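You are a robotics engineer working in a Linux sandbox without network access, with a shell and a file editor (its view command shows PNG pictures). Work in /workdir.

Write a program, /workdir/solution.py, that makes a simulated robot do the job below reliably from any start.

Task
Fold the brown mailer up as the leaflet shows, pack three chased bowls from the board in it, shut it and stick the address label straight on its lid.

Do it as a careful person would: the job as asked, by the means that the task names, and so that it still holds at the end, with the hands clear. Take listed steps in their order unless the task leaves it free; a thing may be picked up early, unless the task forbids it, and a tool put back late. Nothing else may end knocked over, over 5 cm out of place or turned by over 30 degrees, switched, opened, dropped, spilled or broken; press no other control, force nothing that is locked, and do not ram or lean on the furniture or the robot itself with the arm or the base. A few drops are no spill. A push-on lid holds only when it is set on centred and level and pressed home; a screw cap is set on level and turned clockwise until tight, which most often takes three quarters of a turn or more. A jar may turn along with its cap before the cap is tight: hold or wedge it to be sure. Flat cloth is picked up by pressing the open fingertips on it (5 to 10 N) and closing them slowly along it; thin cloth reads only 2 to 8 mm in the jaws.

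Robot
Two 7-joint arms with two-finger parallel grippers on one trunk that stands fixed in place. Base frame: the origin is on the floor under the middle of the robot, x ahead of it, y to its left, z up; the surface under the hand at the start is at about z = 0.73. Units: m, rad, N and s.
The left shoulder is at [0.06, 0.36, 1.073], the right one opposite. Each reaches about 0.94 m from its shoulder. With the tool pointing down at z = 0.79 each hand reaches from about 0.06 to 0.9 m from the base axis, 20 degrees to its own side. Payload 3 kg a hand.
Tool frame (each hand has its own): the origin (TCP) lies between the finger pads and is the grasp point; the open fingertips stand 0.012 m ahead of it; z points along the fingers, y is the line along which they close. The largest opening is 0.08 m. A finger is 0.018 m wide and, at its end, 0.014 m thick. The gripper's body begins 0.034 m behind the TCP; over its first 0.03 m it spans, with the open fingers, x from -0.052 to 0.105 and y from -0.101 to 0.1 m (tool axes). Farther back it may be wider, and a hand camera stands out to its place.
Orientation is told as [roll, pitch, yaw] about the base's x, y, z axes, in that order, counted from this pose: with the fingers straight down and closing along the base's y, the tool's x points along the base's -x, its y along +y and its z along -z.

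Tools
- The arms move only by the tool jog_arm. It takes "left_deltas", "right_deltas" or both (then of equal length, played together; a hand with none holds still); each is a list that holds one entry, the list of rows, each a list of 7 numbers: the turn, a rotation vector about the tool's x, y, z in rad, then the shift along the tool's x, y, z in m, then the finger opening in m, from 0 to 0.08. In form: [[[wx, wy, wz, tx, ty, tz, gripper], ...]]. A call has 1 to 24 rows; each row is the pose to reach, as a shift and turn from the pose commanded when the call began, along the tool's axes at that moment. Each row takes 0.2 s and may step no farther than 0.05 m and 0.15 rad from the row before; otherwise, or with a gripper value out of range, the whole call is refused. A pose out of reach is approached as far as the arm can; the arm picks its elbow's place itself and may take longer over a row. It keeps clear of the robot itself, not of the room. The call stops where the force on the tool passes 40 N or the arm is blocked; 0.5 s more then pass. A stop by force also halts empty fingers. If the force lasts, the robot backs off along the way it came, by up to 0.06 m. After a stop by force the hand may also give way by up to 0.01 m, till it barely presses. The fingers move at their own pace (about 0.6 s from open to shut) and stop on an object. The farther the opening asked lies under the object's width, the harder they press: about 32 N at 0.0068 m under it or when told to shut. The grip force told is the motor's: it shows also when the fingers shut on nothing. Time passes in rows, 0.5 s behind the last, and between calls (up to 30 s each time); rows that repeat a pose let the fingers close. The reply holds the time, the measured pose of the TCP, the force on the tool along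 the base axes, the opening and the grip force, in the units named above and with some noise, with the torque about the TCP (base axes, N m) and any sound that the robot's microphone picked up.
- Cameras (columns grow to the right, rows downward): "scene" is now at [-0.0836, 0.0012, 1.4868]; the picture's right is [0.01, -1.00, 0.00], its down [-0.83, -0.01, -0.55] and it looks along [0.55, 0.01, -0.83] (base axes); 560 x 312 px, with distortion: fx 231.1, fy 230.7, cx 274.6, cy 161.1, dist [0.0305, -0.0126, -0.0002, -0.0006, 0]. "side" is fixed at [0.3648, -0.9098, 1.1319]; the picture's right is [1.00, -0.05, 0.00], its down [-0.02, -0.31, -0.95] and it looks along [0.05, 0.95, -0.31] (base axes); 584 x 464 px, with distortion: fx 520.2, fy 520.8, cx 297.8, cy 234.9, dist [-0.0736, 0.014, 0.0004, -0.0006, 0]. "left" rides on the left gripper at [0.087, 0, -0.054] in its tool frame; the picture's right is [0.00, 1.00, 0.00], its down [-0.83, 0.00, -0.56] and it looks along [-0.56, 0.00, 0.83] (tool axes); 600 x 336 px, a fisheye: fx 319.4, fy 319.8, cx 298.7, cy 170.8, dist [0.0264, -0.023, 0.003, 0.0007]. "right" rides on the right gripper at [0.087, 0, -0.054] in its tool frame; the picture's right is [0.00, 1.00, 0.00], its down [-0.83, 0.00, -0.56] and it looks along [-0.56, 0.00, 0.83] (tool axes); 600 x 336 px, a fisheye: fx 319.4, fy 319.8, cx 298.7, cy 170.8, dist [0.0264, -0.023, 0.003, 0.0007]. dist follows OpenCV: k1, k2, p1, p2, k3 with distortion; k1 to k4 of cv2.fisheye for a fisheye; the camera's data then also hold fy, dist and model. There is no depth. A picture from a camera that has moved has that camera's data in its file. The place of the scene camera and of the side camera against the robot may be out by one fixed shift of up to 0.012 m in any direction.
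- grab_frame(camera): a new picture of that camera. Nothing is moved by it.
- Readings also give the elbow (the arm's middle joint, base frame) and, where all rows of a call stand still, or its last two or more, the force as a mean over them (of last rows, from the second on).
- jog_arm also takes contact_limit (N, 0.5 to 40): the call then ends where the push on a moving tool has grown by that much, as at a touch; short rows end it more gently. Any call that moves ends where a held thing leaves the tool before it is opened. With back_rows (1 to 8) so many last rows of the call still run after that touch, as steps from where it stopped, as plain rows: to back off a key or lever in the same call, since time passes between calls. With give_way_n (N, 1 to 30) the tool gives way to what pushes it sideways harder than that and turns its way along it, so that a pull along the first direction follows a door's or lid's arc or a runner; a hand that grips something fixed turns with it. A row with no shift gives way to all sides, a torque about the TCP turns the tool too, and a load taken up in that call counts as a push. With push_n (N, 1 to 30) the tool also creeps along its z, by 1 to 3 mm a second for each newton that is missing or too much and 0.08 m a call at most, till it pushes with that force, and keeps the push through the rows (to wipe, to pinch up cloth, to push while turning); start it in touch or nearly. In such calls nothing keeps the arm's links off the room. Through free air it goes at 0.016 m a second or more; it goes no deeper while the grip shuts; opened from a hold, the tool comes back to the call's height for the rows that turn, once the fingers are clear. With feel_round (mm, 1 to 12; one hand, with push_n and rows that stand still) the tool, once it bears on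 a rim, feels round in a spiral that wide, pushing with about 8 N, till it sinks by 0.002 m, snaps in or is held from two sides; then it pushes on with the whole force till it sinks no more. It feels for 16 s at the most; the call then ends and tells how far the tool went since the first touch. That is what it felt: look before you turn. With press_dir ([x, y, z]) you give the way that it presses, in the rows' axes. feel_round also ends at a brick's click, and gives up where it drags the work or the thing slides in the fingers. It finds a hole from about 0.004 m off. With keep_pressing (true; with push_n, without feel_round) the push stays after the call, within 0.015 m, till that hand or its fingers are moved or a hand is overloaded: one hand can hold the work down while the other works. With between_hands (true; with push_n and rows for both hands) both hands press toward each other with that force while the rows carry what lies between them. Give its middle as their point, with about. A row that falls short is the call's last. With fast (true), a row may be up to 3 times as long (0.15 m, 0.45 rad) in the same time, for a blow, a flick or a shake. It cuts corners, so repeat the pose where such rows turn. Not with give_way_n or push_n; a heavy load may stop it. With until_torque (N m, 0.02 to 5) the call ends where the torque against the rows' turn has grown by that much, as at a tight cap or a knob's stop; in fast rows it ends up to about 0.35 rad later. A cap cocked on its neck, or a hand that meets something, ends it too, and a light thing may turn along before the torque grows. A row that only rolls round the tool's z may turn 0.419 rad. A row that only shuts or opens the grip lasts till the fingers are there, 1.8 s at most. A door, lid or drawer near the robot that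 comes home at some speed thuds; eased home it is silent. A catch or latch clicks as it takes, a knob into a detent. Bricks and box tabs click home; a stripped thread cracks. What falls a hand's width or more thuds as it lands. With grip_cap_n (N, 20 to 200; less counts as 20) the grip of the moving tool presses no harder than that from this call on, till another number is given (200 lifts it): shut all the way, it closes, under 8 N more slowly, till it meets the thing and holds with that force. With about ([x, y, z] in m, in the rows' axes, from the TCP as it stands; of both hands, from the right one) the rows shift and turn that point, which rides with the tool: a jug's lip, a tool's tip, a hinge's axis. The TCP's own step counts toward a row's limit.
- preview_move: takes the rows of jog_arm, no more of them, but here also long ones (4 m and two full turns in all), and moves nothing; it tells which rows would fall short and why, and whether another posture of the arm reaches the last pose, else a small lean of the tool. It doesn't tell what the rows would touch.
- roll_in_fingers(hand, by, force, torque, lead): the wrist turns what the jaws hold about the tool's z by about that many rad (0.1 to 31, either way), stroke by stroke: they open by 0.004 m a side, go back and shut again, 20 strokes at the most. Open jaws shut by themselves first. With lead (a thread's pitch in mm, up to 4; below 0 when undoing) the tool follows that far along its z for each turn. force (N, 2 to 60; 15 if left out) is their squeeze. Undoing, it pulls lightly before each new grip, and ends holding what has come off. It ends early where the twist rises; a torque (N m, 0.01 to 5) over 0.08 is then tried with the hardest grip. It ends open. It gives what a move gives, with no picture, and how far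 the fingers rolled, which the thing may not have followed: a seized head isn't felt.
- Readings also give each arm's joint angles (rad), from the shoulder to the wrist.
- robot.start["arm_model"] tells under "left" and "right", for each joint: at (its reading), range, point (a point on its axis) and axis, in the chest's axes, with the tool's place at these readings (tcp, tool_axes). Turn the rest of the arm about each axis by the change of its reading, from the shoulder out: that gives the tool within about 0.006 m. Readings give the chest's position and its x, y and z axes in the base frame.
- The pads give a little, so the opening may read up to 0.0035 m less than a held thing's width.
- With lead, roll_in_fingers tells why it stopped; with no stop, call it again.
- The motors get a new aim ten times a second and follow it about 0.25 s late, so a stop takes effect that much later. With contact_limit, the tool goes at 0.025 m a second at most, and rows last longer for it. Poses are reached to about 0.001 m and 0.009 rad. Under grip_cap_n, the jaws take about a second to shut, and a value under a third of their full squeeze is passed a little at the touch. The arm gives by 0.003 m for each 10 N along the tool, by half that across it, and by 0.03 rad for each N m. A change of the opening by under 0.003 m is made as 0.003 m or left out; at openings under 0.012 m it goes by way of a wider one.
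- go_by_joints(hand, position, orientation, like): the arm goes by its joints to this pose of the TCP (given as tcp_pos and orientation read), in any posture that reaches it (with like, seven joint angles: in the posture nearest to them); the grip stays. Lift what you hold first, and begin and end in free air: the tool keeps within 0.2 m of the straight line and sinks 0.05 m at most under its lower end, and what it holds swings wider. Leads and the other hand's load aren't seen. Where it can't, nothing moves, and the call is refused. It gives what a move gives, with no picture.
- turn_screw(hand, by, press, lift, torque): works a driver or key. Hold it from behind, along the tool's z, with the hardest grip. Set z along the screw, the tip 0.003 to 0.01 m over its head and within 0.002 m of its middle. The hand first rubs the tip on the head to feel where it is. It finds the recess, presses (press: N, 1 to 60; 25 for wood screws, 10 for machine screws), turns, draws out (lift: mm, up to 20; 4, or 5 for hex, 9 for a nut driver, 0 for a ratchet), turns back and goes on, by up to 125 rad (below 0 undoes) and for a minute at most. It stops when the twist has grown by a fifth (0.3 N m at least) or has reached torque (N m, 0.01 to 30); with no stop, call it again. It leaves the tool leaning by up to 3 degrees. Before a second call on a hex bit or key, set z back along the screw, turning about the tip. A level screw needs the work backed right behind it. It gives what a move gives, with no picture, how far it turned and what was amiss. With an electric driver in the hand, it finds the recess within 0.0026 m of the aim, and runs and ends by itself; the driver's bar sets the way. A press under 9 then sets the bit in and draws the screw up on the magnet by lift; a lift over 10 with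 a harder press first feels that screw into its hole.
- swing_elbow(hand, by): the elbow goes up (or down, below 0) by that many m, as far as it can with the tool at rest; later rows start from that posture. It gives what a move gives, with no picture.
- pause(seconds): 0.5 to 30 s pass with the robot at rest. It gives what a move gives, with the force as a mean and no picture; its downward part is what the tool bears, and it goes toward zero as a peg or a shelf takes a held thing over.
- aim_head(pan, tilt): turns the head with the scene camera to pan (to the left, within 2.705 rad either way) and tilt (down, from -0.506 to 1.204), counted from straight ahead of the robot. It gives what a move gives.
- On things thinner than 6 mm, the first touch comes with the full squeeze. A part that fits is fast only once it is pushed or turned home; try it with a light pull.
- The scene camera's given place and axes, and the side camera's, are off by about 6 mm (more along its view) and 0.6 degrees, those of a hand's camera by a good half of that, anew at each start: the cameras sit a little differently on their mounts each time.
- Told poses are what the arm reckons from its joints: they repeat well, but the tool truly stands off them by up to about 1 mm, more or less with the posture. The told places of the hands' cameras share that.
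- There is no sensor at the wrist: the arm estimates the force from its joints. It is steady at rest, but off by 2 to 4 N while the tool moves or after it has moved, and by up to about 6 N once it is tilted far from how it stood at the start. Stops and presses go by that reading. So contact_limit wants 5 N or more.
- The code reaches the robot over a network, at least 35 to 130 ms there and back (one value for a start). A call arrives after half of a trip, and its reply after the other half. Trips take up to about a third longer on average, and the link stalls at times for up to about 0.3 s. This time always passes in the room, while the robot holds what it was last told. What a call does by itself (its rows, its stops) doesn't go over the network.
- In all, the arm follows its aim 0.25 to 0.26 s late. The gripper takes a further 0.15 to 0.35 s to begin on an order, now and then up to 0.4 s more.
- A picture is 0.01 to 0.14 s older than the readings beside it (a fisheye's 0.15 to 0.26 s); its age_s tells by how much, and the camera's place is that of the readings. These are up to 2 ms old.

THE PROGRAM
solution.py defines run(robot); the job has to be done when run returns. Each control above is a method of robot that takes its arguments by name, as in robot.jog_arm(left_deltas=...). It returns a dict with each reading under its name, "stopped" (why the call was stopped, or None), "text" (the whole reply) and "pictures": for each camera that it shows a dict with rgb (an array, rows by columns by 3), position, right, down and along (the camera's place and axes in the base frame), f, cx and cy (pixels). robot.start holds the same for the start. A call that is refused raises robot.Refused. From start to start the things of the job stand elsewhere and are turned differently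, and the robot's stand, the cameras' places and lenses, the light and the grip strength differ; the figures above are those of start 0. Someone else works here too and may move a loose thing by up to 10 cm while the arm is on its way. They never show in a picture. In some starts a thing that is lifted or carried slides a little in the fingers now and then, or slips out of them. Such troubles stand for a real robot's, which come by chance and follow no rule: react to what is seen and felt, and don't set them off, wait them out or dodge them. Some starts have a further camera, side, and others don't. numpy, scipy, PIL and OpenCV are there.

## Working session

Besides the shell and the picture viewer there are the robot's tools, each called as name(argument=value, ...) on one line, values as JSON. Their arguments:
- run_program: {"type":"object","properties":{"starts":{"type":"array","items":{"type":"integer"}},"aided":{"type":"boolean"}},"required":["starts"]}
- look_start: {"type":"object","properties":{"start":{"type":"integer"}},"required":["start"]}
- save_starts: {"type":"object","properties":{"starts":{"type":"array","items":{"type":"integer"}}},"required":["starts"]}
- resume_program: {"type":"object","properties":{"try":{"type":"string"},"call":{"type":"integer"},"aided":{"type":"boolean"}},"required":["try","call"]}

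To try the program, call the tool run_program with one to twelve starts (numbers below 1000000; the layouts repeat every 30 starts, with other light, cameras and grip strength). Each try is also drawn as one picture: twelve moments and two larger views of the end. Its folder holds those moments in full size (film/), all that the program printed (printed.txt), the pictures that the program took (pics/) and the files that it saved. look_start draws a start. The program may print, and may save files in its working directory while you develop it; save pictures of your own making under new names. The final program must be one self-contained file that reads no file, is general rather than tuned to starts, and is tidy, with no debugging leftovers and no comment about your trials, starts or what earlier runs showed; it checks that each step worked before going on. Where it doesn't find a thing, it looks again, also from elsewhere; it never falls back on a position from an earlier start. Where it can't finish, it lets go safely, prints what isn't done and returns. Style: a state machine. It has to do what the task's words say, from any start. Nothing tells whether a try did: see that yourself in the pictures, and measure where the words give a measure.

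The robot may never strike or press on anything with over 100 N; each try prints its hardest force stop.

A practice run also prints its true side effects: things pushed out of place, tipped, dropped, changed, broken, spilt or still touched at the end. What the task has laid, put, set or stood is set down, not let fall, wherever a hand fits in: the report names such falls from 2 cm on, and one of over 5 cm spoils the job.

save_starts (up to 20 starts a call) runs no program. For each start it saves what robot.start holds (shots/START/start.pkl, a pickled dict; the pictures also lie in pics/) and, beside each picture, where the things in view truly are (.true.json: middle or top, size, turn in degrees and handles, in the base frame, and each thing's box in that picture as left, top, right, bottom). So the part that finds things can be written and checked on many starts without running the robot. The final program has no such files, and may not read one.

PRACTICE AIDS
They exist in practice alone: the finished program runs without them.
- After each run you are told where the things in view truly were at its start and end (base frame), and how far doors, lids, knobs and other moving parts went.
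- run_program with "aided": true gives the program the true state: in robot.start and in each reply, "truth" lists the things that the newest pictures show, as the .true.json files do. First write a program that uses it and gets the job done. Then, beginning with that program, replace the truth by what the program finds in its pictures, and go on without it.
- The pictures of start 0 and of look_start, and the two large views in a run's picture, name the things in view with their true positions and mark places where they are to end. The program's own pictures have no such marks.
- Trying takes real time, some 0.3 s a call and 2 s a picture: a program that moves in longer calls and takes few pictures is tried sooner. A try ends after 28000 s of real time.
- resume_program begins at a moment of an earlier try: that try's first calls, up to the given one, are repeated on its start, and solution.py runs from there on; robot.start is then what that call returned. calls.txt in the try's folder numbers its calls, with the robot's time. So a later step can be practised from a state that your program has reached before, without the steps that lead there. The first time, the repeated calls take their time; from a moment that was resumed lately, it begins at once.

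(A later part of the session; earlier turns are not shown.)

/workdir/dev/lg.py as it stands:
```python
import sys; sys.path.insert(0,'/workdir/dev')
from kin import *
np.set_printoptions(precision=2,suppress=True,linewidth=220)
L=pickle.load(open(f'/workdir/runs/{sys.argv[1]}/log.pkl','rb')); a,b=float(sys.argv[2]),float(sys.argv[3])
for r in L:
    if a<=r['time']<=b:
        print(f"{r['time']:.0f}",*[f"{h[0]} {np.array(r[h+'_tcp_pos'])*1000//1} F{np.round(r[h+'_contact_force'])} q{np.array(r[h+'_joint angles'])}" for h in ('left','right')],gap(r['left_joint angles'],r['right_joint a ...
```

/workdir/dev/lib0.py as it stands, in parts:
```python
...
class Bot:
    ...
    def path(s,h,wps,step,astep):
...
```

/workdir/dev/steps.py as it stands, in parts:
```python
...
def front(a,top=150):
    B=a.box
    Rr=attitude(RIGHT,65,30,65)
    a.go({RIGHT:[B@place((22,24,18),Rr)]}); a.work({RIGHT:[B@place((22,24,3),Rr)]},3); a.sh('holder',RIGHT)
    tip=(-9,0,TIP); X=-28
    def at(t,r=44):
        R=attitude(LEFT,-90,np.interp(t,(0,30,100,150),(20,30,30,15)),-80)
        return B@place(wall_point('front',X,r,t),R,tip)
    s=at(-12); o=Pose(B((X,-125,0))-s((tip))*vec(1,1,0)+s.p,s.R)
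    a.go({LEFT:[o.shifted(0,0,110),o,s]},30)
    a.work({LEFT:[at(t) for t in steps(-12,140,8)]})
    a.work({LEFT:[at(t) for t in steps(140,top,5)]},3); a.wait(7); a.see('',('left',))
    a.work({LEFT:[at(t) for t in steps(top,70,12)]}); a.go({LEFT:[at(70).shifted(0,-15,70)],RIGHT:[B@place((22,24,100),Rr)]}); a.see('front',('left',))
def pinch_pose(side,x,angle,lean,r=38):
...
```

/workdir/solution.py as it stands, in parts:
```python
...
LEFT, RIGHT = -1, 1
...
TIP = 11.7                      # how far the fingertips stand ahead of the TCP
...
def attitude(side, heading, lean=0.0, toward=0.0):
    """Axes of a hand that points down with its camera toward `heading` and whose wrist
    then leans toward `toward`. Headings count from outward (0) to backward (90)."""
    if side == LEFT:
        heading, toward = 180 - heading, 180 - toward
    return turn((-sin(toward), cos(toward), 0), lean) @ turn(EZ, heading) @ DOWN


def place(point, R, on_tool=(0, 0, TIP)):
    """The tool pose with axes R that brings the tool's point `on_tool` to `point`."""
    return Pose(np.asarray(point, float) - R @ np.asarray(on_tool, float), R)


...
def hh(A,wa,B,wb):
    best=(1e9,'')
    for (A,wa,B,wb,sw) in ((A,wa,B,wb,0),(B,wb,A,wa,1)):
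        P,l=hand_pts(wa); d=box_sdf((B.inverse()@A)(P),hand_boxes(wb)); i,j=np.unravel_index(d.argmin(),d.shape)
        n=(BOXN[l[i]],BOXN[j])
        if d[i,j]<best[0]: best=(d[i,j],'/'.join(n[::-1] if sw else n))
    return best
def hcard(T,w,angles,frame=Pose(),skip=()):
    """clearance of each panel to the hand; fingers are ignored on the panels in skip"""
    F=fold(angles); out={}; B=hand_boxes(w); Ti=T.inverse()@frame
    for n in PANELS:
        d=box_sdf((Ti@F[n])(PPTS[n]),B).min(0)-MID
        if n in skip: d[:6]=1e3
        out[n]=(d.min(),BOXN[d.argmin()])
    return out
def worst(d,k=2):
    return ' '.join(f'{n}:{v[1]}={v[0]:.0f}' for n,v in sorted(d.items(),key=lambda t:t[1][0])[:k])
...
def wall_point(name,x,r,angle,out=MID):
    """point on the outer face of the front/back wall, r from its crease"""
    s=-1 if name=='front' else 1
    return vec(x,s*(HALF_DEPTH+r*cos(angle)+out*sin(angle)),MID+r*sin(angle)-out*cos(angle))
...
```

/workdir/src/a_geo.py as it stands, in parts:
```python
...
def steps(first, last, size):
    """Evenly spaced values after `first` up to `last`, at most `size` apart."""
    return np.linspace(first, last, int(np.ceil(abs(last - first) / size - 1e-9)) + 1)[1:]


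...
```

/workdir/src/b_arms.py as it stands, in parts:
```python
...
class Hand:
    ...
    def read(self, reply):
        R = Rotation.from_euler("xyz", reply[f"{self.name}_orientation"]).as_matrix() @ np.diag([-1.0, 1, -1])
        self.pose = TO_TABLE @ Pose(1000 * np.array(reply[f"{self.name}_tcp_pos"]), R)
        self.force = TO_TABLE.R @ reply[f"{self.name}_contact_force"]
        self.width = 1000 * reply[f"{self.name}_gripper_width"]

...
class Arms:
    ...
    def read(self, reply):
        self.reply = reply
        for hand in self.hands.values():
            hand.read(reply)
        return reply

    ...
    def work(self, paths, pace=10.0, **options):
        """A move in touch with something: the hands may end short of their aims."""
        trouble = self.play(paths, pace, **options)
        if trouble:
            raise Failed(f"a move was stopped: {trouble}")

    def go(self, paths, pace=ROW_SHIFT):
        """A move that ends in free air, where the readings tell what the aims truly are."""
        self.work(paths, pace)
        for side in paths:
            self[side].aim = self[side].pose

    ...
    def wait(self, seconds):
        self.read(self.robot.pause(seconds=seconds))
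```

run_program(starts=[49], aided=true)

```text
start 49: the program crashed; ended at 21 s after 9 calls; force stops 1, the hardest at 40 N; side effects: parcel is still touched; parcel front is still touched; picture: runs/045_start49/film.png
truly, at the start (base frame, m): brown mailer middle [0.546, 0.001, 0.731], turned -90.0 degrees; chased bowl middle [0.619, 0.35, 0.751], turned -71.0 degrees; brown mailer inside top [0.55, 0.001, 0.733], turned -90.0 degrees; chased bowl middle [0.529, 0.318, 0.751], turned -71.0 degrees; chased bowl middle [0.709, 0.381, 0.751], turned -71.0 degrees; address label middle [0.528, -0.323, 0.805], turned -92.0 degrees; brown mailer right front ear middle [0.462, -0.125, 0.731], turned to -0.0 degrees (shut 90.0, open 0.0); brown mailer front wall middle [0.461, 0.001, 0.731], turned to 0.0 degrees (shut 90.0, open 0.0); brown mailer right outer wall middle [0.546, -0.129, 0.731], turned to -0.0 degrees (shut 90.0, open 0.0); brown mailer left inner wall middle [0.546, 0.19, 0.731], turned to 0.0 degrees (shut 90.0, open 0.0); brown mailer right wall top middle [0.546, -0.159, 0.731], turned to 0.0 degrees (shut 90.0, open 0.0); brown mailer left front ear middle [0.462, 0.127, 0.731], turned to -0.0 degrees (shut 90.0, open 0.0); brown mailer right inner wall middle [0.546, -0.188, 0.731], turned to 0.0 degrees (shut 90.0, open 0.0); brown mailer left wall top middle [0.546, 0.161, 0.731], turned to 0.0 degrees (shut 90.0, open 0.0); board middle [0.619, 0.35, 0.735], turned -71.0 degrees; brown mailer right back ear middle [0.631, -0.125, 0.731], turned to 0.0 degrees (shut 90.0, open 0.0)
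truly, at the end (base frame, m): brown mailer middle [0.519, 0.002, 0.731], turned -93.0 degrees; chased bowl middle [0.619, 0.35, 0.751], turned -71.0 degrees; brown mailer inside top [0.523, 0.001, 0.733], turned -93.0 degrees; chased bowl middle [0.529, 0.318, 0.751], turned -71.0 degrees; chased bowl middle [0.709, 0.381, 0.751], turned -71.0 degrees; address label middle [0.528, -0.323, 0.805], turned -92.0 degrees; brown mailer front wall middle [0.474, 0.004, 0.754], turned to 121.7 degrees (shut 90.0, open 0.0); brown mailer back wall middle [0.605, -0.003, 0.731], turned to 0.0 degrees (shut 90.0, open 0.0); brown mailer left front ear middle [0.48, 0.129, 0.753], turned to -0.1 degrees (shut 90.0, open 0.0); brown mailer right outer wall middle [0.513, -0.128, 0.732], turned to 0.3 degrees (shut 90.0, open 0.0); brown mailer right front ear middle [0.468, -0.122, 0.753], turned to -0.1 degrees (shut 90.0, open 0.0); brown mailer right back ear middle [0.598, -0.128, 0.732], turned to 0.1 degrees (shut 90.0, open 0.0); brown mailer left outer wall middle [0.525, 0.131, 0.732], turned to 0.3 degrees (shut 90.0, open 0.0); brown mailer right wall top middle [0.512, -0.158, 0.732], turned to 0.0 degrees (shut 90.0, open 0.0); brown mailer left wall top middle [0.527, 0.161, 0.732], turned to -0.0 degrees (shut 90.0, open 0.0); brown mailer lid middle [0.689, -0.006, 0.731], turned to 0.0 degrees (shut 90.0, open 0.0)
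truly, parts that move: brown mailer right front ear turns from 90 (shut) to 0 (open) degrees: -0 at the start, -0.1 to -0 on the way, -0.1 at the end; brown mailer front wall turns from 90 (shut) to 0 (open) degrees: 0 at the start, 0 to 121.8 on the way, 121.7 at the end; brown mailer right outer wall turns from 90 (shut) to 0 (open) degrees: -0 at the start, -0 to 0.3 on the way, 0.3 at the end; brown mailer left inner wall turns from 90 (shut) to 0 (open) degrees: 0 at the start, 0 to 0 on the way, 0 at the end; brown mailer right wall top turns from 90 (shut) to 0 (open) degrees: 0 at the start, 0 to 0 on the way, 0 at the end; brown mailer left front ear turns from 90 (shut) to 0 (open) degrees: -0 at the start, -0.1 to -0 on the way, -0.1 at the end; brown mailer right inner wall turns from 90 (shut) to 0 (open) degrees: 0 at the start, 0 to 0 on the way, 0 at the end; brown mailer left wall top turns from 90 (shut) to 0 (open) degrees: 0 at the start, 0 to 0 on the way, -0 at the end
   <> M=-1,505,2,y0,t0
[holder] t=12 r tip=[22.  24.4  7.8] e=[0.  0.4 4.8] F=[ 2.2 -6.3 13. ] w=0.0
Traceback (most recent call last):
  File "solution.py", line 673, in run
    drag(a,-48); front(a,165); planw(a); back1(a); back2(a); a.ang['back']=86
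                 ~~~~~^^^^^^^
  File "solution.py", line 451, in front
    a.work({LEFT:[at(t) for t in steps(-12,140,8)]})
    ~~~~~~^^^^^^^^^^^^^^^^^^^^^^^^^^^^^^^^^^^^^^^^^^
  File "solution.py", line 278, in work
    raise Failed(f"a move was stopped: {trouble}")
<run_path>.Failed: a move was stopped: stopped in row 19 (right hand): the force on the tool passed its limit at 40 N (the readings are from after the stop); the commanded pose is now the measured one
```

```bash
cd /workdir; python3 dev/lg.py 045_start49 0 40; cat runs/045_start49/calls.txt; python3 dev/lg.py 043_start19 0 45 2>/dev/null| head -14; ls runs | tail -8; ls runs/045_start49/film
```

```text
3 l [429. 299. 972.] F[ 2. -0. -0.] q[ 0.06 -0.38  0.11  2.75  0.06  0.77  0.12] r [586.   0. 754.] F[ 0. -0.  0.] q[ 0.45  0.77  0.15  1.82 -0.2   0.57 -0.84] (211, 'fork', 'fork')
5 l [429. 299. 972.] F[ 2. -0. -0.] q[ 0.06 -0.38  0.11  2.75  0.06  0.77  0.12] r [586.   1. 745.] F[-6. -3. 12.] q[ 0.45  0.79  0.15  1.81 -0.2   0.55 -0.84] (215, 'fork', 'fork')
7 l [429. 299. 972.] F[ 1.  0. -1.] q[ 0.06 -0.38  0.11  2.75  0.06  0.77  0.12] r [541.   1. 745.] F[ 4. -0. 13.] q[ 0.49  0.72  0.14  1.97 -0.22  0.46 -0.78] (209, 'fork', 'fork')
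7 l [430. 300. 971.] F[ 1.  1. -0.] q[ 0.06 -0.38  0.11  2.75  0.06  0.77  0.12] r [537.   0. 770.] F[-1. -0. -1.] q[ 0.49  0.65  0.14  2.   -0.18  0.5  -0.81] (200, 'fork', 'fork')
10 l [429. 299. 972.] F[ 0.  0. -0.] q[ 0.06 -0.38  0.11  2.75  0.06  0.77  0.12] r [534. -23. 759.] F[-1.  1.  0.] q[-0.08  0.91  0.64  1.81 -0.12  0.9  -2.17] (281, 'l7', 'fork')
12 l [429. 299. 972.] F[ 0.  0. -0.] q[ 0.06 -0.38  0.11  2.75  0.06  0.77  0.12] r [534. -24. 747.] F[-6. -2. 13.] q[-0.07  0.93  0.63  1.79 -0.13  0.9  -2.17] (285, 'l7', 'fork')
16 l [389.  30. 728.] F[-5.  2. -1.] q[ 1.48  0.76 -0.74  2.45 -0.92 -0.3   1.88] r [537. -24. 747.] F[1. 2. 9.] q[-0.07  0.93  0.63  1.78 -0.13  0.9  -2.17] (145, 'l7', 'fork')
21 l [467.  27. 772.] F[-1. -0.  4.] q[ 0.97  0.54 -0.36  2.37 -0.75 -0.03  1.45] r [537. -24. 747.] F[-1. -0.  0.] q[-0.07  0.93  0.63  1.79 -0.13  0.89 -2.17] (62, 'l7', 'fork')
1 3.4 s jog_arm
2 4.9 s jog_arm
3 6.7 s jog_arm
4 7.4 s jog_arm
5 7.5 s grab_frame
6 9.8 s jog_arm
7 11.6 s jog_arm
8 16.5 s jog_arm
9 21.1 s jog_arm
038_start19
039_start19
040_start19
041_start49
042_start49
043_start49
044_start49
045_start49
00_0s.png
01_0s.png
02_7s.png
03_7s.png
04_7s.png
05_7s.png
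06_16s.png
07_16s.png
08_16s.png
09_16s.png
10_21s.png
11_21s.png
```

View /workdir/runs/045_start49/film.png

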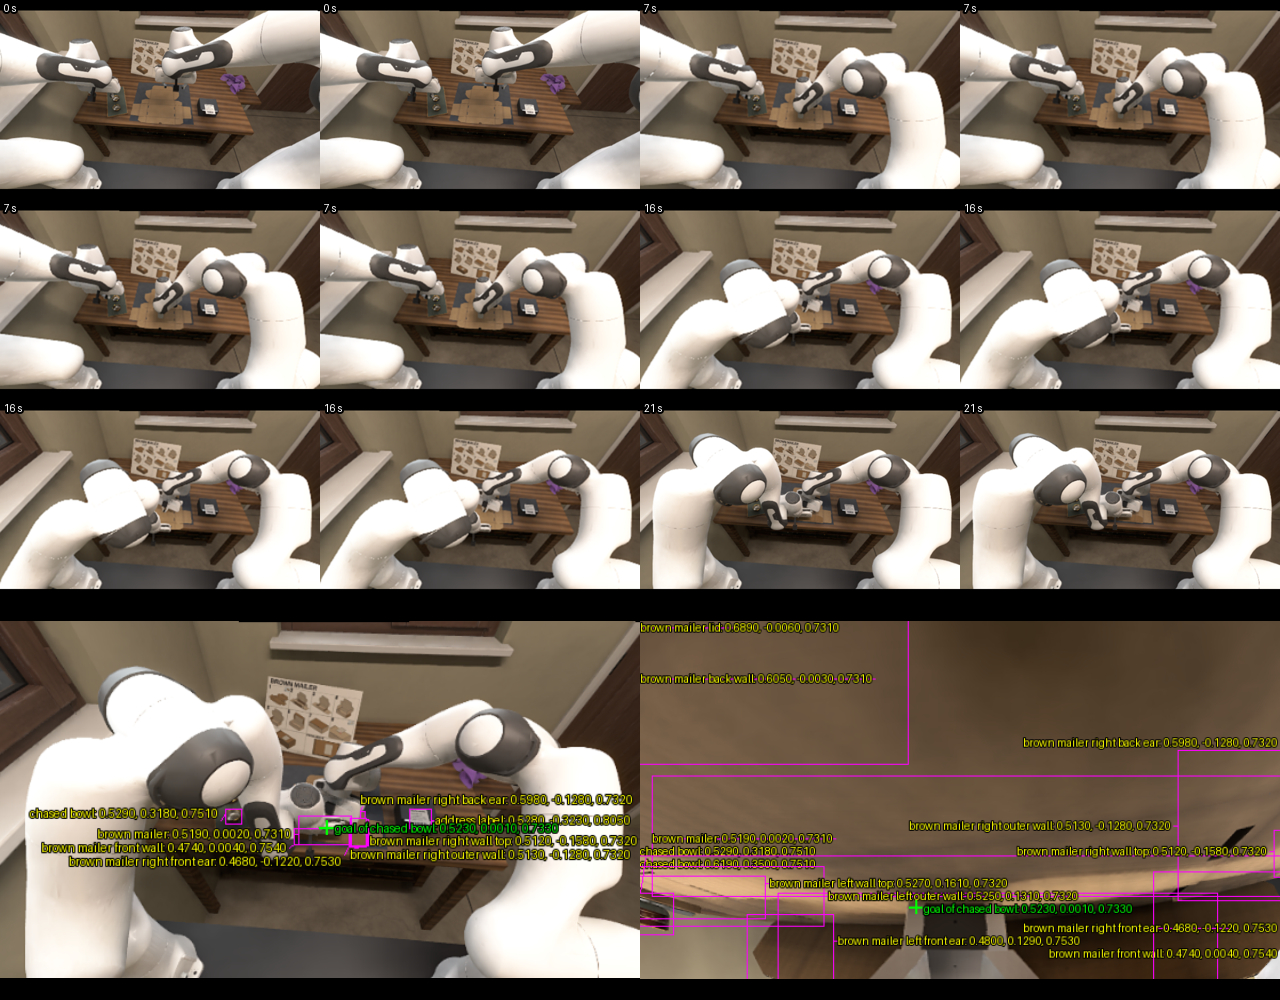

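```bash
cd /workdir; ls runs/043_start49 runs/044_start49 | head -40; python3 dev/lg.py 043_start49 0 36; echo; python3 dev/lg.py 044_start49 10 36; python3 - <<'E'
import pickle
for r in ('043_start49','044_start49','045_start49'):
    L=pickle.load(open(f'/workdir/runs/{r}/log.pkl','rb'))
    for x in L[6:9]: print(r,x['time'],x['right_contact_force'],x['right_wrist_torque'],x['left_contact_force'],x['stopped'])
print(L[-1]['text'])
E
```

```text
runs/043_start49:
blk_scene.pkl
blk_scene.png
calls.txt
film
film.png
log.pkl
pics
printed.txt
solution.py

runs/044_start49:
calls.txt
film
film.png
log.pkl
pics
printed.txt
solution.py

11 l [429. 299. 971.] F[ 1.  0. -0.] q[ 0.06 -0.38  0.11  2.75  0.06  0.77  0.12] r [529. -15. 756.] F[-1. -0. -0.] q[-0.07  0.91  0.64  1.8  -0.12  0.9  -2.16] (274, 'l7', 'fork')
12 l [429. 299. 972.] F[ 1. -0. -1.] q[ 0.06 -0.38  0.11  2.75  0.06  0.77  0.12] r [530. -16. 747.] F[-8. -5. 21.] q[-0.06  0.93  0.63  1.8  -0.13  0.88 -2.16] (276, 'l7', 'fork')
17 l [387.  30. 728.] F[-8.  2. -1.] q[ 1.48  0.76 -0.74  2.46 -0.91 -0.31  1.87] r [532. -16. 747.] F[-2. -3. 24.] q[-0.06  0.93  0.63  1.79 -0.13  0.88 -2.16] (138, 'l6b', 'fork')
22 l [466.  30. 772.] F[0. 0. 3.] q[ 0.99  0.54 -0.37  2.38 -0.72 -0.04  1.42] r [534. -15. 748.] F[0. 4. 2.] q[-0.06  0.93  0.63  1.79 -0.13  0.87 -2.16] (55, 'l7', 'fork')
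044_start49 17.2 [-1.7, -3.3, 24.5] [-0.11, 0.04, 0.33] [-8.1, 2.1, -1.2] None
044_start49 21.8 [0.0, 3.7, 2.2] [-0.01, -0.05, 0.27] [0.0, 0.0, 2.7] stopped in row 19 (right hand): the force on the tool passed its limit at 40 N (the readings are from after the stop); the commanded pose is now the measured one
045_start49 16.5 [1.4, 1.9, 8.7] [-0.23, 0.02, 0.2] [-5.4, 2.5, -1.4] None
045_start49 21.1 [-1.4, -0.1, 0.3] [0.15, 0.08, -0.03] [-0.7, -0.3, 3.5] stopped in row 19 (right hand): the force on the tool passed its limit at 40 N (the readings are from after the stop); the commanded pose is now the measured one
time: 21.1
left_tcp_pos: [0.4671, 0.0276, 0.772]
left_orientation: [-0.059, -0.319, 0.016]
left_contact_force: [-0.7, -0.3, 3.5]
left_wrist_torque: [-0.2, -0.04, -0.06]
left_gripper_width: 0.0
left_finger_force: 22.6
left_joint angles: [0.974, 0.541, -0.356, 2.368, -0.747, -0.033, 1.447]
left_elbow: [0.213, 0.1868, 1.3042]
right_tcp_pos: [0.5375, -0.0235, 0.7479]
right_orientation: [-0.002, -0.52, 2.7]
right_contact_force: [-1.4, -0.1, 0.3]
right_wrist_torque: [0.15, 0.08, -0.03]
right_gripper_width: 0.0099
right_finger_force: 0.1
right_joint angles: [-0.073, 0.932, 0.63, 1.787, -0.131, 0.894, -2.171]
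right_elbow: [0.356, -0.3332, 1.2081]
left joints allow a turn about the tool's z of: [5.585, -2.269]
chest position: [0.0001, -0.0, 1.0731]
chest axes: [[1.0, 0.0, 0.0], [0.0, 1.0, -0.0001], [0.0, 0.0001, 1.0]]
head pan, tilt: [0.073, 0.833]
stops so far: 1, the hardest at 40 N
stopped in row 19 (right hand): the force on the tool passed its limit at 40 N (the readings are from after the stop); the commanded pose is now the measured one
```

```bash
cd /workdir; diff runs/042_start49/solution.py runs/044_start49/solution.py | head -70; head -12 runs/042_start49/calls.txt; head -12 runs/041_start49/calls.txt; head -5 runs/041_start49/printed.txt; python3 dev/lg.py 041_start49 10 36; cat dev/kin.py
```

```text
285a286,296
>     def spread(self, side):
>         """Puts the elbow outward, which turns the wrist's fork away from the other arm."""
>         hand = self[side]
>         pose = TABLE @ hand.aim
>         orientation = Rotation.from_matrix(pose.R @ np.diag([-1.0, 1, -1])).as_euler("xyz")
>         joints = self.reply[f"{hand.name}_joint angles"]
>         like = [-0.4, 0.7, 0.75, joints[3], -0.6, joints[5], joints[6] + 0.8 * (joints[4] + 0.6)]
>         self.read(self.robot.go_by_joints(hand=hand.name, position=list(map(float, pose.p / 1000)),
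>                                           orientation=list(map(float, orientation)), like=like))
>         hand.aim = hand.pose
> 
352c363
< PRESET={}
---
> PRESET={}; LOG=[]
354a366,382
> START=[None]
> def fk(h,q,S=None):
>     S=S or START[0]
>     m=S['arm_model'][h]; R=np.eye(3); t=np.array(S['chest position'],float); P=[];A=[]
>     for p,a,q0,qq in zip(m['point'],m['axis'],m['at'],q):
>         p=np.array(p);a=np.array(a)/np.linalg.norm(a); P.append(R@p+t); A.append(R@a)
>         r=Rotation.from_rotvec(a*(qq-q0)).as_matrix(); t=t+R@(p-r@p); R=R@r
>     return np.array(P),np.array(A),R@np.array(m['tcp'])+t,R@np.array(m['tool_axes']).T
> def caps(h,q):
>     P,A,tcp,R=fk(h,q); W=P[5]; f=-A[4] if A[4]@(W-P[3])<0 else A[4]; n=A[5]*(-1 if h=='left' else 1); z=R[:,2]
>     c7=tcp-0.207*z
>     return {'fork':(W+.085*n,W+.085*n-.13*f,.043),'fore':(W-.26*f,W-.17*f+.03*n,.055),'l6':(W-.01*n,W+.04*n,.048),'l6b':(W,c7,.045),'l7':(c7-.04*z,c7+.09*z,.045),'elbow':(P[3]-.06*A[3],P[3]+.06*A[3],.06)}
> def segd(a,b,c,d):
>     s=np.linspace(0,1,12)[:,None]; p=a+s*(b-a); u=d-c; t=np.clip((p-c)@u/(u@u),0,1)[:,None]; return np.linalg.norm(p-c-t*u,axis=1).min()
> def gap(ql,qr):
>     L,R=caps('left',ql),caps('right',qr)
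>     return min((round(1000*(segd(a,b,c,d)-r-s)),i,j) for i,(a,b,r) in L.items() for j,(c,d,s) in R.items())
358c386
<         super().__init__(robot); s.ang=dict(PRESET); s.box=Pose(); s.truth={}; s.note(robot.start); s.quiet=False
---
>         START[0]=robot.start; super().__init__(robot); s.ang=dict(PRESET); s.box=Pose(); s.truth={}; s.note(robot.start); s.quiet=False
391c419,421
<         super().read(r)
---
>         super().read(r); LOG.append({k:v for k,v in r.items() if k not in ('pictures','truth')}); pickle.dump(LOG,open('log.pkl','wb'))
>         g=gap(r['left_joint angles'],r['right_joint angles'])
>         if g[0]<40: print('   gap',g,f"t={r['time']:.0f}",r['left_joint angles'][4],r['right_joint angles'][4])
491c521,523
<     pinch(a,side,side*x,22)
---
>     q=lambda: print('   q',a.reply[HAND[side]+'_joint angles'])
>     a.go({side:[30,(a.box@pinch_pose(side,side*x,a.ang['front'],22))@Pose((0,30*side,-150))]}); q(); a.spread(side); q()
>     pinch(a,side,side*x,22); q()
1 3.5 s jog_arm
2 5.0 s jog_arm
3 6.8 s jog_arm
4 7.7 s jog_arm
5 7.7 s grab_frame
6 10.1 s jog_arm
7 11.8 s jog_arm
8 16.6 s jog_arm
9 21.2 s jog_arm
10 23.8 s jog_arm
11 31.3 s pause
12 31.3 s grab_frame
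1 3.5 s jog_arm
2 5.0 s jog_arm
3 6.8 s jog_arm
4 7.7 s jog_arm
5 7.7 s grab_frame
6 10.1 s jog_arm
7 11.8 s jog_arm
8 16.6 s jog_arm
9 21.2 s jog_arm
10 23.8 s jog_arm
11 31.3 s pause
12 31.3 s grab_frame
   <> M=-2,505,2,y0,t0
   <> M=-3,510,1,y-1,t0 FW=157 LFE=-61 RFE=-66
   <front> M=-2,509,2,y-1,t0 FW=93 LFE=-34 RFE=-36
   <w2> M=-2,509,1,y-1,t0 LFE=-34 FW=93 BW=22 RLW=1
   <b1r> M=-4,513,1,y1,t0 FW=93 RLW=-1 LFE=-34 BW=48 TF=1 LID=1 RFE=-36
import pickle,numpy as np,sys
sys.path.insert(0,'/workdir')
from scipy.spatial.transform import Rotation as Rot
S=pickle.load(open('/workdir/shots/19/start.pkl','rb'))
def fk(h,q,S=S):
    m=S['arm_model'][h]; R=np.eye(3); t=np.array(S['chest position'],float); P=[];A=[]
    for p,a,q0,qq in zip(m['point'],m['axis'],m['at'],q):
        p=np.array(p);a=np.array(a)/np.linalg.norm(a); P.append(R@p+t); A.append(R@a)
        r=Rot.from_rotvec(a*(qq-q0)).as_matrix(); t=t+R@(p-r@p); R=R@r
    return np.array(P),np.array(A),R@np.array(m['tcp'])+t,R@np.array(m['tool_axes']).T
def caps(h,q):
    P,A,tcp,R=fk(h,q); W=P[5]; f=-A[4] if A[4]@(W-P[3])<0 else A[4]; n=A[5]*(-1 if h=='left' else 1); z=R[:,2]
    c7=tcp-0.207*z
    return {'fork':(W+.085*n,W+.085*n-.13*f,.043),'fore':(W-.26*f,W-.17*f+.03*n,.055),'l6':(W-.01*n,W+.04*n,.048),'l6b':(W,c7,.045),'l7':(c7-.04*z,c7+.09*z,.045),'elbow':(P[3]-.06*A[3],P[3]+.06*A[3],.06)}
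def segd(a,b,c,d):
    s=np.linspace(0,1,12)[:,None]; p=a+s*(b-a); u=d-c; t=np.clip((p-c)@u/(u@u),0,1)[:,None]; return np.linalg.norm(p-c-t*u,axis=1).min()
def gap(ql,qr):
    L,R=caps('left',ql),caps('right',qr)
    return min((round(1000*(segd(a,b,c,d)-r-s)),i,j) for i,(a,b,r) in L.items() for j,(c,d,s) in R.items())
if __name__=='__main__':
    import cv2,cam
    d=pickle.load(open(sys.argv[1],'rb')); pic=d['pictures']['scene']; im=cv2.resize(pic['rgb'][...,::-1],None,fx=2.4,fy=2.4,interpolation=cv2.INTER_CUBIC)
    for h in ('left','right'):
        print(h,fk(h,d[h+'_joint angles'])[2],d[h+'_tcp_pos'])
        for k,(a,b,r) in caps(h,d[h+'_joint angles']).items():
            for p in (a,b):
                u=np.array(cam.project(pic,p[None]))[0].ravel()[:2]*2.4; dep=(p-np.array(pic['position']))@np.array(pic['along'])
                cv2.circle(im,tuple(int(x) for x in u),int(r/dep*pic['f']*2.4),(0,0,255) if k=='fork' else (0,200,0),1)
    print(gap(d['left_joint angles'],d['right_joint angles'])); cv2.imwrite('/workdir/v/a.png',im[50:560,150:1200])Traceback (most recent call last):
  File "/workdir/dev/lg.py", line 4, in <module>
    L=pickle.load(open(f'/workdir/runs/{sys.argv[1]}/log.pkl','rb')); a,b=float(sys.argv[2]),float(sys.argv[3])
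                  ~~~~^^^^^^^^^^^^^^^^^^^^^^^^^^^^^^^^^^^^^^^^^^^^^
FileNotFoundError: [Errno 2] No such file or directory: '/workdir/runs/041_start49/log.pkl'
```

```bash
cd /workdir; cat > dev/t1.py <<'E'
import sys; sys.path.insert(0,'/workdir')
from solution import *
tip=(-9,0,TIP); X=-28
def at(t,r=44):
    R=attitude(LEFT,-90,np.interp(t,(0,30,100,150),(20,30,30,15)),-80)
    return place(wall_point('front',X,r,t),R,tip)
Rr=attitude(RIGHT,65,30,65)
for P in (place((15,20,7),Rr),place((22,24,7),Rr)):
  for t in (100,120,130,140,150,165):
    ang={'front':t,'left front ear':0,'right front ear':0}
    print(t,hh(at(t),0,P,0),worst(hcard(P,0,ang,skip=('base',)),3),'|',worst(hcard(at(t),0,ang,skip=('front',)),2))
E
python3 dev/t1.py
```

```text
100 (np.float64(57.290499030369986), 'block/block') lid:cam=-4 back:cam=1 right wing:cam=6 | left front ear:body=32 front:body=32
120 (np.float64(37.02559062810279), 'block/block') lid:cam=-4 back:cam=1 right wing:cam=6 | base:tip=29 left front ear:body=35
130 (np.float64(26.584460540250717), 'block/block') lid:cam=-4 back:cam=1 right wing:cam=6 | base:tip=26 left front ear:body=36
140 (np.float64(16.461952439752867), 'block/block') lid:cam=-4 back:cam=1 right wing:cam=6 | base:tip=22 left front ear:body=38
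150 (np.float64(8.26098531430524), 'block/block') lid:cam=-4 back:cam=1 right wing:cam=6 | base:tip=17 left front ear:body=39
165 (np.float64(6.079429089537715), 'block/block') lid:cam=-4 back:cam=1 right wing:cam=6 | base:tip=6 left front ear:body=41
100 (np.float64(62.99202835465023), 'block/block') lid:cam=-3 right wing:cam=-1 back:cam=3 | left front ear:body=32 front:body=32
120 (np.float64(42.73172280906919), 'block/block') lid:cam=-3 right wing:cam=-1 back:cam=3 | base:tip=29 left front ear:body=35
130 (np.float64(32.55505061812795), 'block/block') lid:cam=-3 right wing:cam=-1 back:cam=3 | base:tip=26 left front ear:body=36
140 (np.float64(23.141174941710535), 'block/block') lid:cam=-3 right wing:cam=-1 back:cam=3 | base:tip=22 left front ear:body=38
150 (np.float64(15.61811439851141), 'block/block') lid:cam=-3 right wing:cam=-1 back:cam=3 | base:tip=17 left front ear:body=39
165 (np.float64(13.048928747581218), 'block/block') lid:cam=-3 right wing:cam=-1 back:cam=3 | base:tip=6 left front ear:body=41
```

```bash
cd /workdir; python3 - <<'E'
import cv2
im=cv2.imread('runs/045_start49/film/11_21s.png'); print(im.shape)
cv2.imwrite('v/a.png',cv2.resize(im[im.shape[0]*2//5:im.shape[0]*4//5,im.shape[1]*3//10:im.shape[1]*7//10],None,fx=3,fy=3,interpolation=cv2.INTER_CUBIC))
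E
ls runs/045_start49/pics
```

```text
(400, 640, 3)
000_left.json
000_left.png
000_right.json
000_right.png
000_scene.json
000_scene.png
000_side.json
000_side.png
006_right.json
006_right.png
```

```bash
cd /workdir; cat > dev/t1.py <<'E'
import sys; sys.path.insert(0,'/workdir')
from solution import *
tip=(-9,0,TIP)
def at(t,X,r=44,end=15):
    R=attitude(LEFT,-90,np.interp(t,(0,30,100,150),(20,30,30,end)),-80)
    return place(wall_point('front',X,r,t),R,tip)
for (hx,hy,hd,ln,w,X,end) in [(25,28,90,18,60,-25,15),(25,28,90,18,60,-25,22),(25,24,90,20,60,-25,20),(30,24,70,20,60,-25,20),(25,30,75,20,60,-25,20),(30,24,110,20,60,-25,20)]:
  P=place((hx,hy,6),attitude(RIGHT,hd,ln,hd)); print(hx,hy,hd,ln,w,X,end)
  for t in (140,165):
    ang={'front':t,'left front ear':-60*(t>150),'right front ear':-60*(t>150)}
    d=hh(at(t,X,end=end),0,P,w)
    print('  ',t,f'{d[0]:.0f}',d[1],worst(hcard(P,w,ang,skip=('base',)),3),'|',worst(hcard(at(t,X,end=end),0,ang,skip=('front',)),2))
E
python3 dev/t1.py
```

```text
25 28 90 18 60 -25 15
   140 21 block/block lid:cam=20 back:tip=20 right outer:tip=33 | base:tip=22 left front ear:body=38
   165 12 body/block lid:cam=20 back:tip=20 front:tip=27 | left front ear:body=-4 base:tip=7
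25 28 90 18 60 -25 22
   140 23 block/block lid:cam=20 back:tip=20 right outer:tip=33 | base:tip=20 left front ear:body=37
   165 18 body/block lid:cam=20 back:tip=20 front:tip=27 | left front ear:body=-6 base:tip=4
25 24 90 20 60 -25 20
   140 22 block/block lid:cam=16 back:tip=24 right outer:tip=33 | base:tip=20 left front ear:body=37
   165 15 body/block lid:cam=16 front:tip=23 back:tip=24 | left front ear:body=-5 base:tip=5
30 24 70 20 60 -25 20
   140 22 block/block back:tip=10 lid:cam=16 right wing:cam=16 | base:tip=20 left front ear:body=37
   165 11 body/block front:tip=9 back:tip=10 right front ear:body=13 | left front ear:body=-5 base:tip=5
25 30 75 20 60 -25 20
   140 21 block/block back:tip=8 lid:cam=16 right wing:cam=22 | base:tip=20 left front ear:body=37
   165 14 block/block back:tip=8 lid:cam=16 front:tip=18 | left front ear:body=-5 base:tip=5
30 24 110 20 60 -25 20
   140 4 block/body2 back:tip=10 lid:cam=16 front:body=19 | base:tip=20 left front ear:body=37
   165 -7 block/body front:tip=9 back:tip=10 lid:cam=16 | left front ear:body=-5 base:tip=5
```

```bash
cd /workdir; python3 - <<'E'
s=open('dev/steps.py').read()
s=s.replace("Rr=attitude(RIGHT,65,30,65)\n    a.go({RIGHT:[B@place((22,24,18),Rr)]}); a.work({RIGHT:[B@place((22,24,3),Rr)]},3)","Rr=attitude(RIGHT,90,18,90)\n    a.go({RIGHT:[60,B@place((22,28,60),Rr),B@place((22,28,16),Rr)]}); a.wait(0.5); a.work({RIGHT:[B@place((22,28,-1),Rr)]},3)")
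s=s.replace("tip=(-9,0,TIP); X=-28","tip=(-9,0,TIP); X=-25").replace("(20,30,30,15)),-80)","(20,30,30,19)),-80)")
s=s.replace("RIGHT:[B@place((22,24,100),Rr)]","RIGHT:[B@place((22,28,100),Rr),0]")
open('dev/steps.py','w').write(s)
E
dev/mk steps.py e15.py
```

```text
(no output)
```

run_program(starts=[49], aided=true)

```text
start 49: the program crashed; ended at 19 s after 9 calls; force stops 1, the hardest at 40 N; side effects: parcel is still touched; picture: runs/046_start49/film.png
truly, at the start (base frame, m): brown mailer middle [0.546, 0.001, 0.731], turned -90.0 degrees; chased bowl middle [0.619, 0.35, 0.751], turned -71.0 degrees; brown mailer inside top [0.55, 0.001, 0.733], turned -90.0 degrees; chased bowl middle [0.529, 0.318, 0.751], turned -71.0 degrees; chased bowl middle [0.709, 0.381, 0.751], turned -71.0 degrees; address label middle [0.528, -0.323, 0.805], turned -92.0 degrees; brown mailer right front ear middle [0.462, -0.125, 0.731], turned to -0.0 degrees (shut 90.0, open 0.0); brown mailer front wall middle [0.461, 0.001, 0.731], turned to 0.0 degrees (shut 90.0, open 0.0); brown mailer right outer wall middle [0.546, -0.129, 0.731], turned to -0.0 degrees (shut 90.0, open 0.0); brown mailer left inner wall middle [0.546, 0.19, 0.731], turned to 0.0 degrees (shut 90.0, open 0.0); brown mailer right wall top middle [0.546, -0.159, 0.731], turned to 0.0 degrees (shut 90.0, open 0.0); brown mailer left front ear middle [0.462, 0.127, 0.731], turned to -0.0 degrees (shut 90.0, open 0.0); brown mailer right inner wall middle [0.546, -0.188, 0.731], turned to 0.0 degrees (shut 90.0, open 0.0); brown mailer left wall top middle [0.546, 0.161, 0.731], turned to 0.0 degrees (shut 90.0, open 0.0); board middle [0.619, 0.35, 0.735], turned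 -71.0 degrees; brown mailer right back ear middle [0.631, -0.125, 0.731], turned to 0.0 degrees (shut 90.0, open 0.0)
truly, at the end (base frame, m): brown mailer middle [0.509, 0.003, 0.732], turned -90.0 degrees; chased bowl middle [0.619, 0.35, 0.751], turned -71.0 degrees; brown mailer inside top [0.513, 0.003, 0.733], turned -90.0 degrees; chased bowl middle [0.529, 0.318, 0.751], turned -71.0 degrees; chased bowl middle [0.709, 0.381, 0.751], turned -71.0 degrees; address label middle [0.528, -0.323, 0.805], turned -92.0 degrees; brown mailer front wall middle [0.424, 0.003, 0.732], turned to 0.2 degrees (shut 90.0, open 0.0); brown mailer back wall middle [0.595, 0.002, 0.732], turned to 0.0 degrees (shut 90.0, open 0.0); brown mailer left front ear middle [0.426, 0.129, 0.732], turned to 0.0 degrees (shut 90.0, open 0.0); brown mailer right outer wall middle [0.508, -0.127, 0.732], turned to 0.0 degrees (shut 90.0, open 0.0); brown mailer right back ear middle [0.593, -0.124, 0.732], turned to 0.0 degrees (shut 90.0, open 0.0); brown mailer right wall top middle [0.508, -0.157, 0.732], turned to -0.0 degrees (shut 90.0, open 0.0); brown mailer lid middle [0.679, 0.002, 0.732], turned to -0.0 degrees (shut 90.0, open 0.0); brown mailer right front ear middle [0.424, -0.123, 0.732], turned to 0.0 degrees (shut 90.0, open 0.0); brown mailer left outer wall middle [0.51, 0.133, 0.732], turned to 0.2 degrees (shut 90.0, open 0.0); brown mailer left back ear middle [0.594, 0.128, 0.732], turned to 0.1 degrees (shut 90.0, open 0.0)
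truly, parts that move: brown mailer right front ear turns from 90 (shut) to 0 (open) degrees: -0 at the start, -0 to -0 on the way, 0 at the end; brown mailer front wall turns from 90 (shut) to 0 (open) degrees: 0 at the start, 0 to 0.2 on the way, 0.2 at the end; brown mailer right outer wall turns from 90 (shut) to 0 (open) degrees: -0 at the start, -0 to -0 on the way, 0 at the end; brown mailer left inner wall turns from 90 (shut) to 0 (open) degrees: 0 at the start, 0 to 0 on the way, 0 at the end; brown mailer right wall top turns from 90 (shut) to 0 (open) degrees: 0 at the start, 0 to 0 on the way, -0 at the end; brown mailer left front ear turns from 90 (shut) to 0 (open) degrees: -0 at the start, -0 to -0 on the way, 0 at the end; brown mailer right inner wall turns from 90 (shut) to 0 (open) degrees: 0 at the start, 0 to 0 on the way, 0 at the end; brown mailer left wall top turns from 90 (shut) to 0 (open) degrees: 0 at the start, 0 to 0 on the way, 0 at the end
   <> M=-2,504,2,y0,t0
[holder] t=14 r tip=[22.  29.4  5.8] e=[0.  1.4 6.8] F=[ 1.  -4.6 16.7] w=60.1
Traceback (most recent call last):
  File "solution.py", line 673, in run
    drag(a,-48); front(a,165); planw(a); back1(a); back2(a); a.ang['back']=86
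                 ~~~~~^^^^^^^
  File "solution.py", line 450, in front
    a.go({LEFT:[o.shifted(0,0,110),o,s]},30)
    ~~~~^^^^^^^^^^^^^^^^^^^^^^^^^^^^^^^^^^^^
  File "solution.py", line 282, in go
    self.work(paths, pace)
    ~~~~~~~~~^^^^^^^^^^^^^
  File "solution.py", line 278, in work
    raise Failed(f"a move was stopped: {trouble}")
<run_path>.Failed: a move was stopped: stopped in row 16 (right hand): the force on the tool passed its limit at 40 N (the readings are from after the stop); the commanded pose is now the measured one
```

```bash
cd /workdir; python3 dev/lg.py 046_start49 5 40; python3 - <<'E'
import pickle
L=pickle.load(open(f'/workdir/runs/046_start49/log.pkl','rb'))
print(L[-2]['text']);print(L[-1]['text'])
E
```

```text
6 l [429. 298. 972.] F[ 1. -0. -0.] q[ 0.06 -0.38  0.11  2.75  0.06  0.77  0.12] r [586.   1. 745.] F[-3. -3. 14.] q[ 0.45  0.79  0.15  1.81 -0.2   0.55 -0.84] (214, 'fork', 'fork')
7 l [429. 299. 971.] F[ 1. -0.  0.] q[ 0.06 -0.38  0.11  2.75  0.06  0.77  0.12] r [541.   2. 745.] F[ 3. -1. 10.] q[ 0.48  0.72  0.15  1.97 -0.21  0.46 -0.78] (208, 'fork', 'fork')
8 l [429. 299. 971.] F[1. 0. 0.] q[ 0.06 -0.38  0.11  2.75  0.06  0.77  0.12] r [537.   1. 771.] F[-1.  0.  1.] q[ 0.49  0.65  0.14  2.   -0.17  0.5  -0.81] (199, 'fork', 'fork')
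11 l [430. 299. 971.] F[ 0. -1. -1.] q[ 0.06 -0.38  0.11  2.75  0.06  0.77  0.12] r [535. -19. 757.] F[-2.  0. -0.] q[ 0.07  0.84  0.55  1.81 -0.33  0.9  -2.38] (247, 'l7', 'fork')
12 l [430. 299. 971.] F[ 0. -1. -1.] q[ 0.06 -0.38  0.11  2.75  0.06  0.77  0.12] r [535. -20. 757.] F[-2. -0. -0.] q[ 0.07  0.84  0.55  1.81 -0.33  0.89 -2.38] (247, 'l7', 'fork')
14 l [429. 299. 972.] F[ 0. -1. -1.] q[ 0.06 -0.38  0.11  2.75  0.06  0.77  0.12] r [537. -20. 746.] F[-5. -1. 17.] q[ 0.07  0.86  0.55  1.81 -0.34  0.87 -2.38] (253, 'l7', 'fork')
19 l [385.  26. 728.] F[ 2. -0. -0.] q[ 1.49  0.75 -0.73  2.46 -0.9  -0.3   1.87] r [537. -20. 747.] F[-0. -0. -0.] q[ 0.07  0.86  0.55  1.81 -0.34  0.87 -2.37] (98, 'l7', 'fork')
time: 14.1
left_tcp_pos: [0.4297, 0.2991, 0.972]
left_orientation: [0.0, 0.0, 0.001]
left_contact_force: [0.0, -1.0, -0.6]
left_wrist_torque: [0.05, 0.2, 0.01]
left_gripper_width: 0.0
left_finger_force: 22.4
left_joint angles: [0.059, -0.377, 0.11, 2.747, 0.058, 0.77, 0.122]
left_elbow: [0.0189, 0.3531, 1.3968]
right_tcp_pos: [0.537, -0.02, 0.7469]
right_orientation: [-0.003, -0.309, 3.14]
right_contact_force: [-4.6, -1.0, 16.7]
right_wrist_torque: [-0.32, -0.05, 0.16]
right_gripper_width: 0.0601
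right_finger_force: 0.0
right_joint angles: [0.065, 0.864, 0.546, 1.806, -0.339, 0.866, -2.379]
right_elbow: [0.343, -0.2989, 1.225]
right joints allow a turn about the tool's z of: [5.236, -1.571]
chest position: [-0.0004, -0.0, 1.0731]
chest axes: [[1.0, 0.0, 0.0004], [0.0, 1.0, 0.0], [-0.0004, 0.0, 1.0]]
head pan, tilt: [0.073, 0.833]
time: 19.1
left_tcp_pos: [0.3853, 0.0267, 0.7287]
left_orientation: [-0.065, -0.342, 0.01]
left_contact_force: [1.5, -0.5, -0.4]
left_wrist_torque: [-0.22, 0.09, 0.04]
left_gripper_width: 0.0
left_finger_force: 23.1
left_joint angles: [1.487, 0.752, -0.735, 2.457, -0.897, -0.298, 1.873]
left_elbow: [0.1371, 0.1049, 1.262]
right_tcp_pos: [0.5375, -0.0197, 0.7472]
right_orientation: [0.0, -0.307, 3.138]
right_contact_force: [-0.5, -0.2, -0.2]
right_wrist_torque: [-0.03, 0.1, 0.08]
right_gripper_width: 0.0601
right_finger_force: 0.1
right_joint angles: [0.068, 0.862, 0.545, 1.806, -0.342, 0.866, -2.374]
right_elbow: [0.3421, -0.2981, 1.2248]
left joints allow a turn about the tool's z of: [6.109, -2.443]
chest position: [0.0003, -0.0001, 1.0731]
chest axes: [[1.0, 0.0, -0.0002], [0.0, 1.0, 0.0], [0.0002, 0.0, 1.0]]
head pan, tilt: [0.073, 0.833]
stops so far: 1, the hardest at 40 N
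stopped in row 16 (right hand): the force on the tool passed its limit at 40 N (the readings are from after the stop); the commanded pose is now the measured one
```

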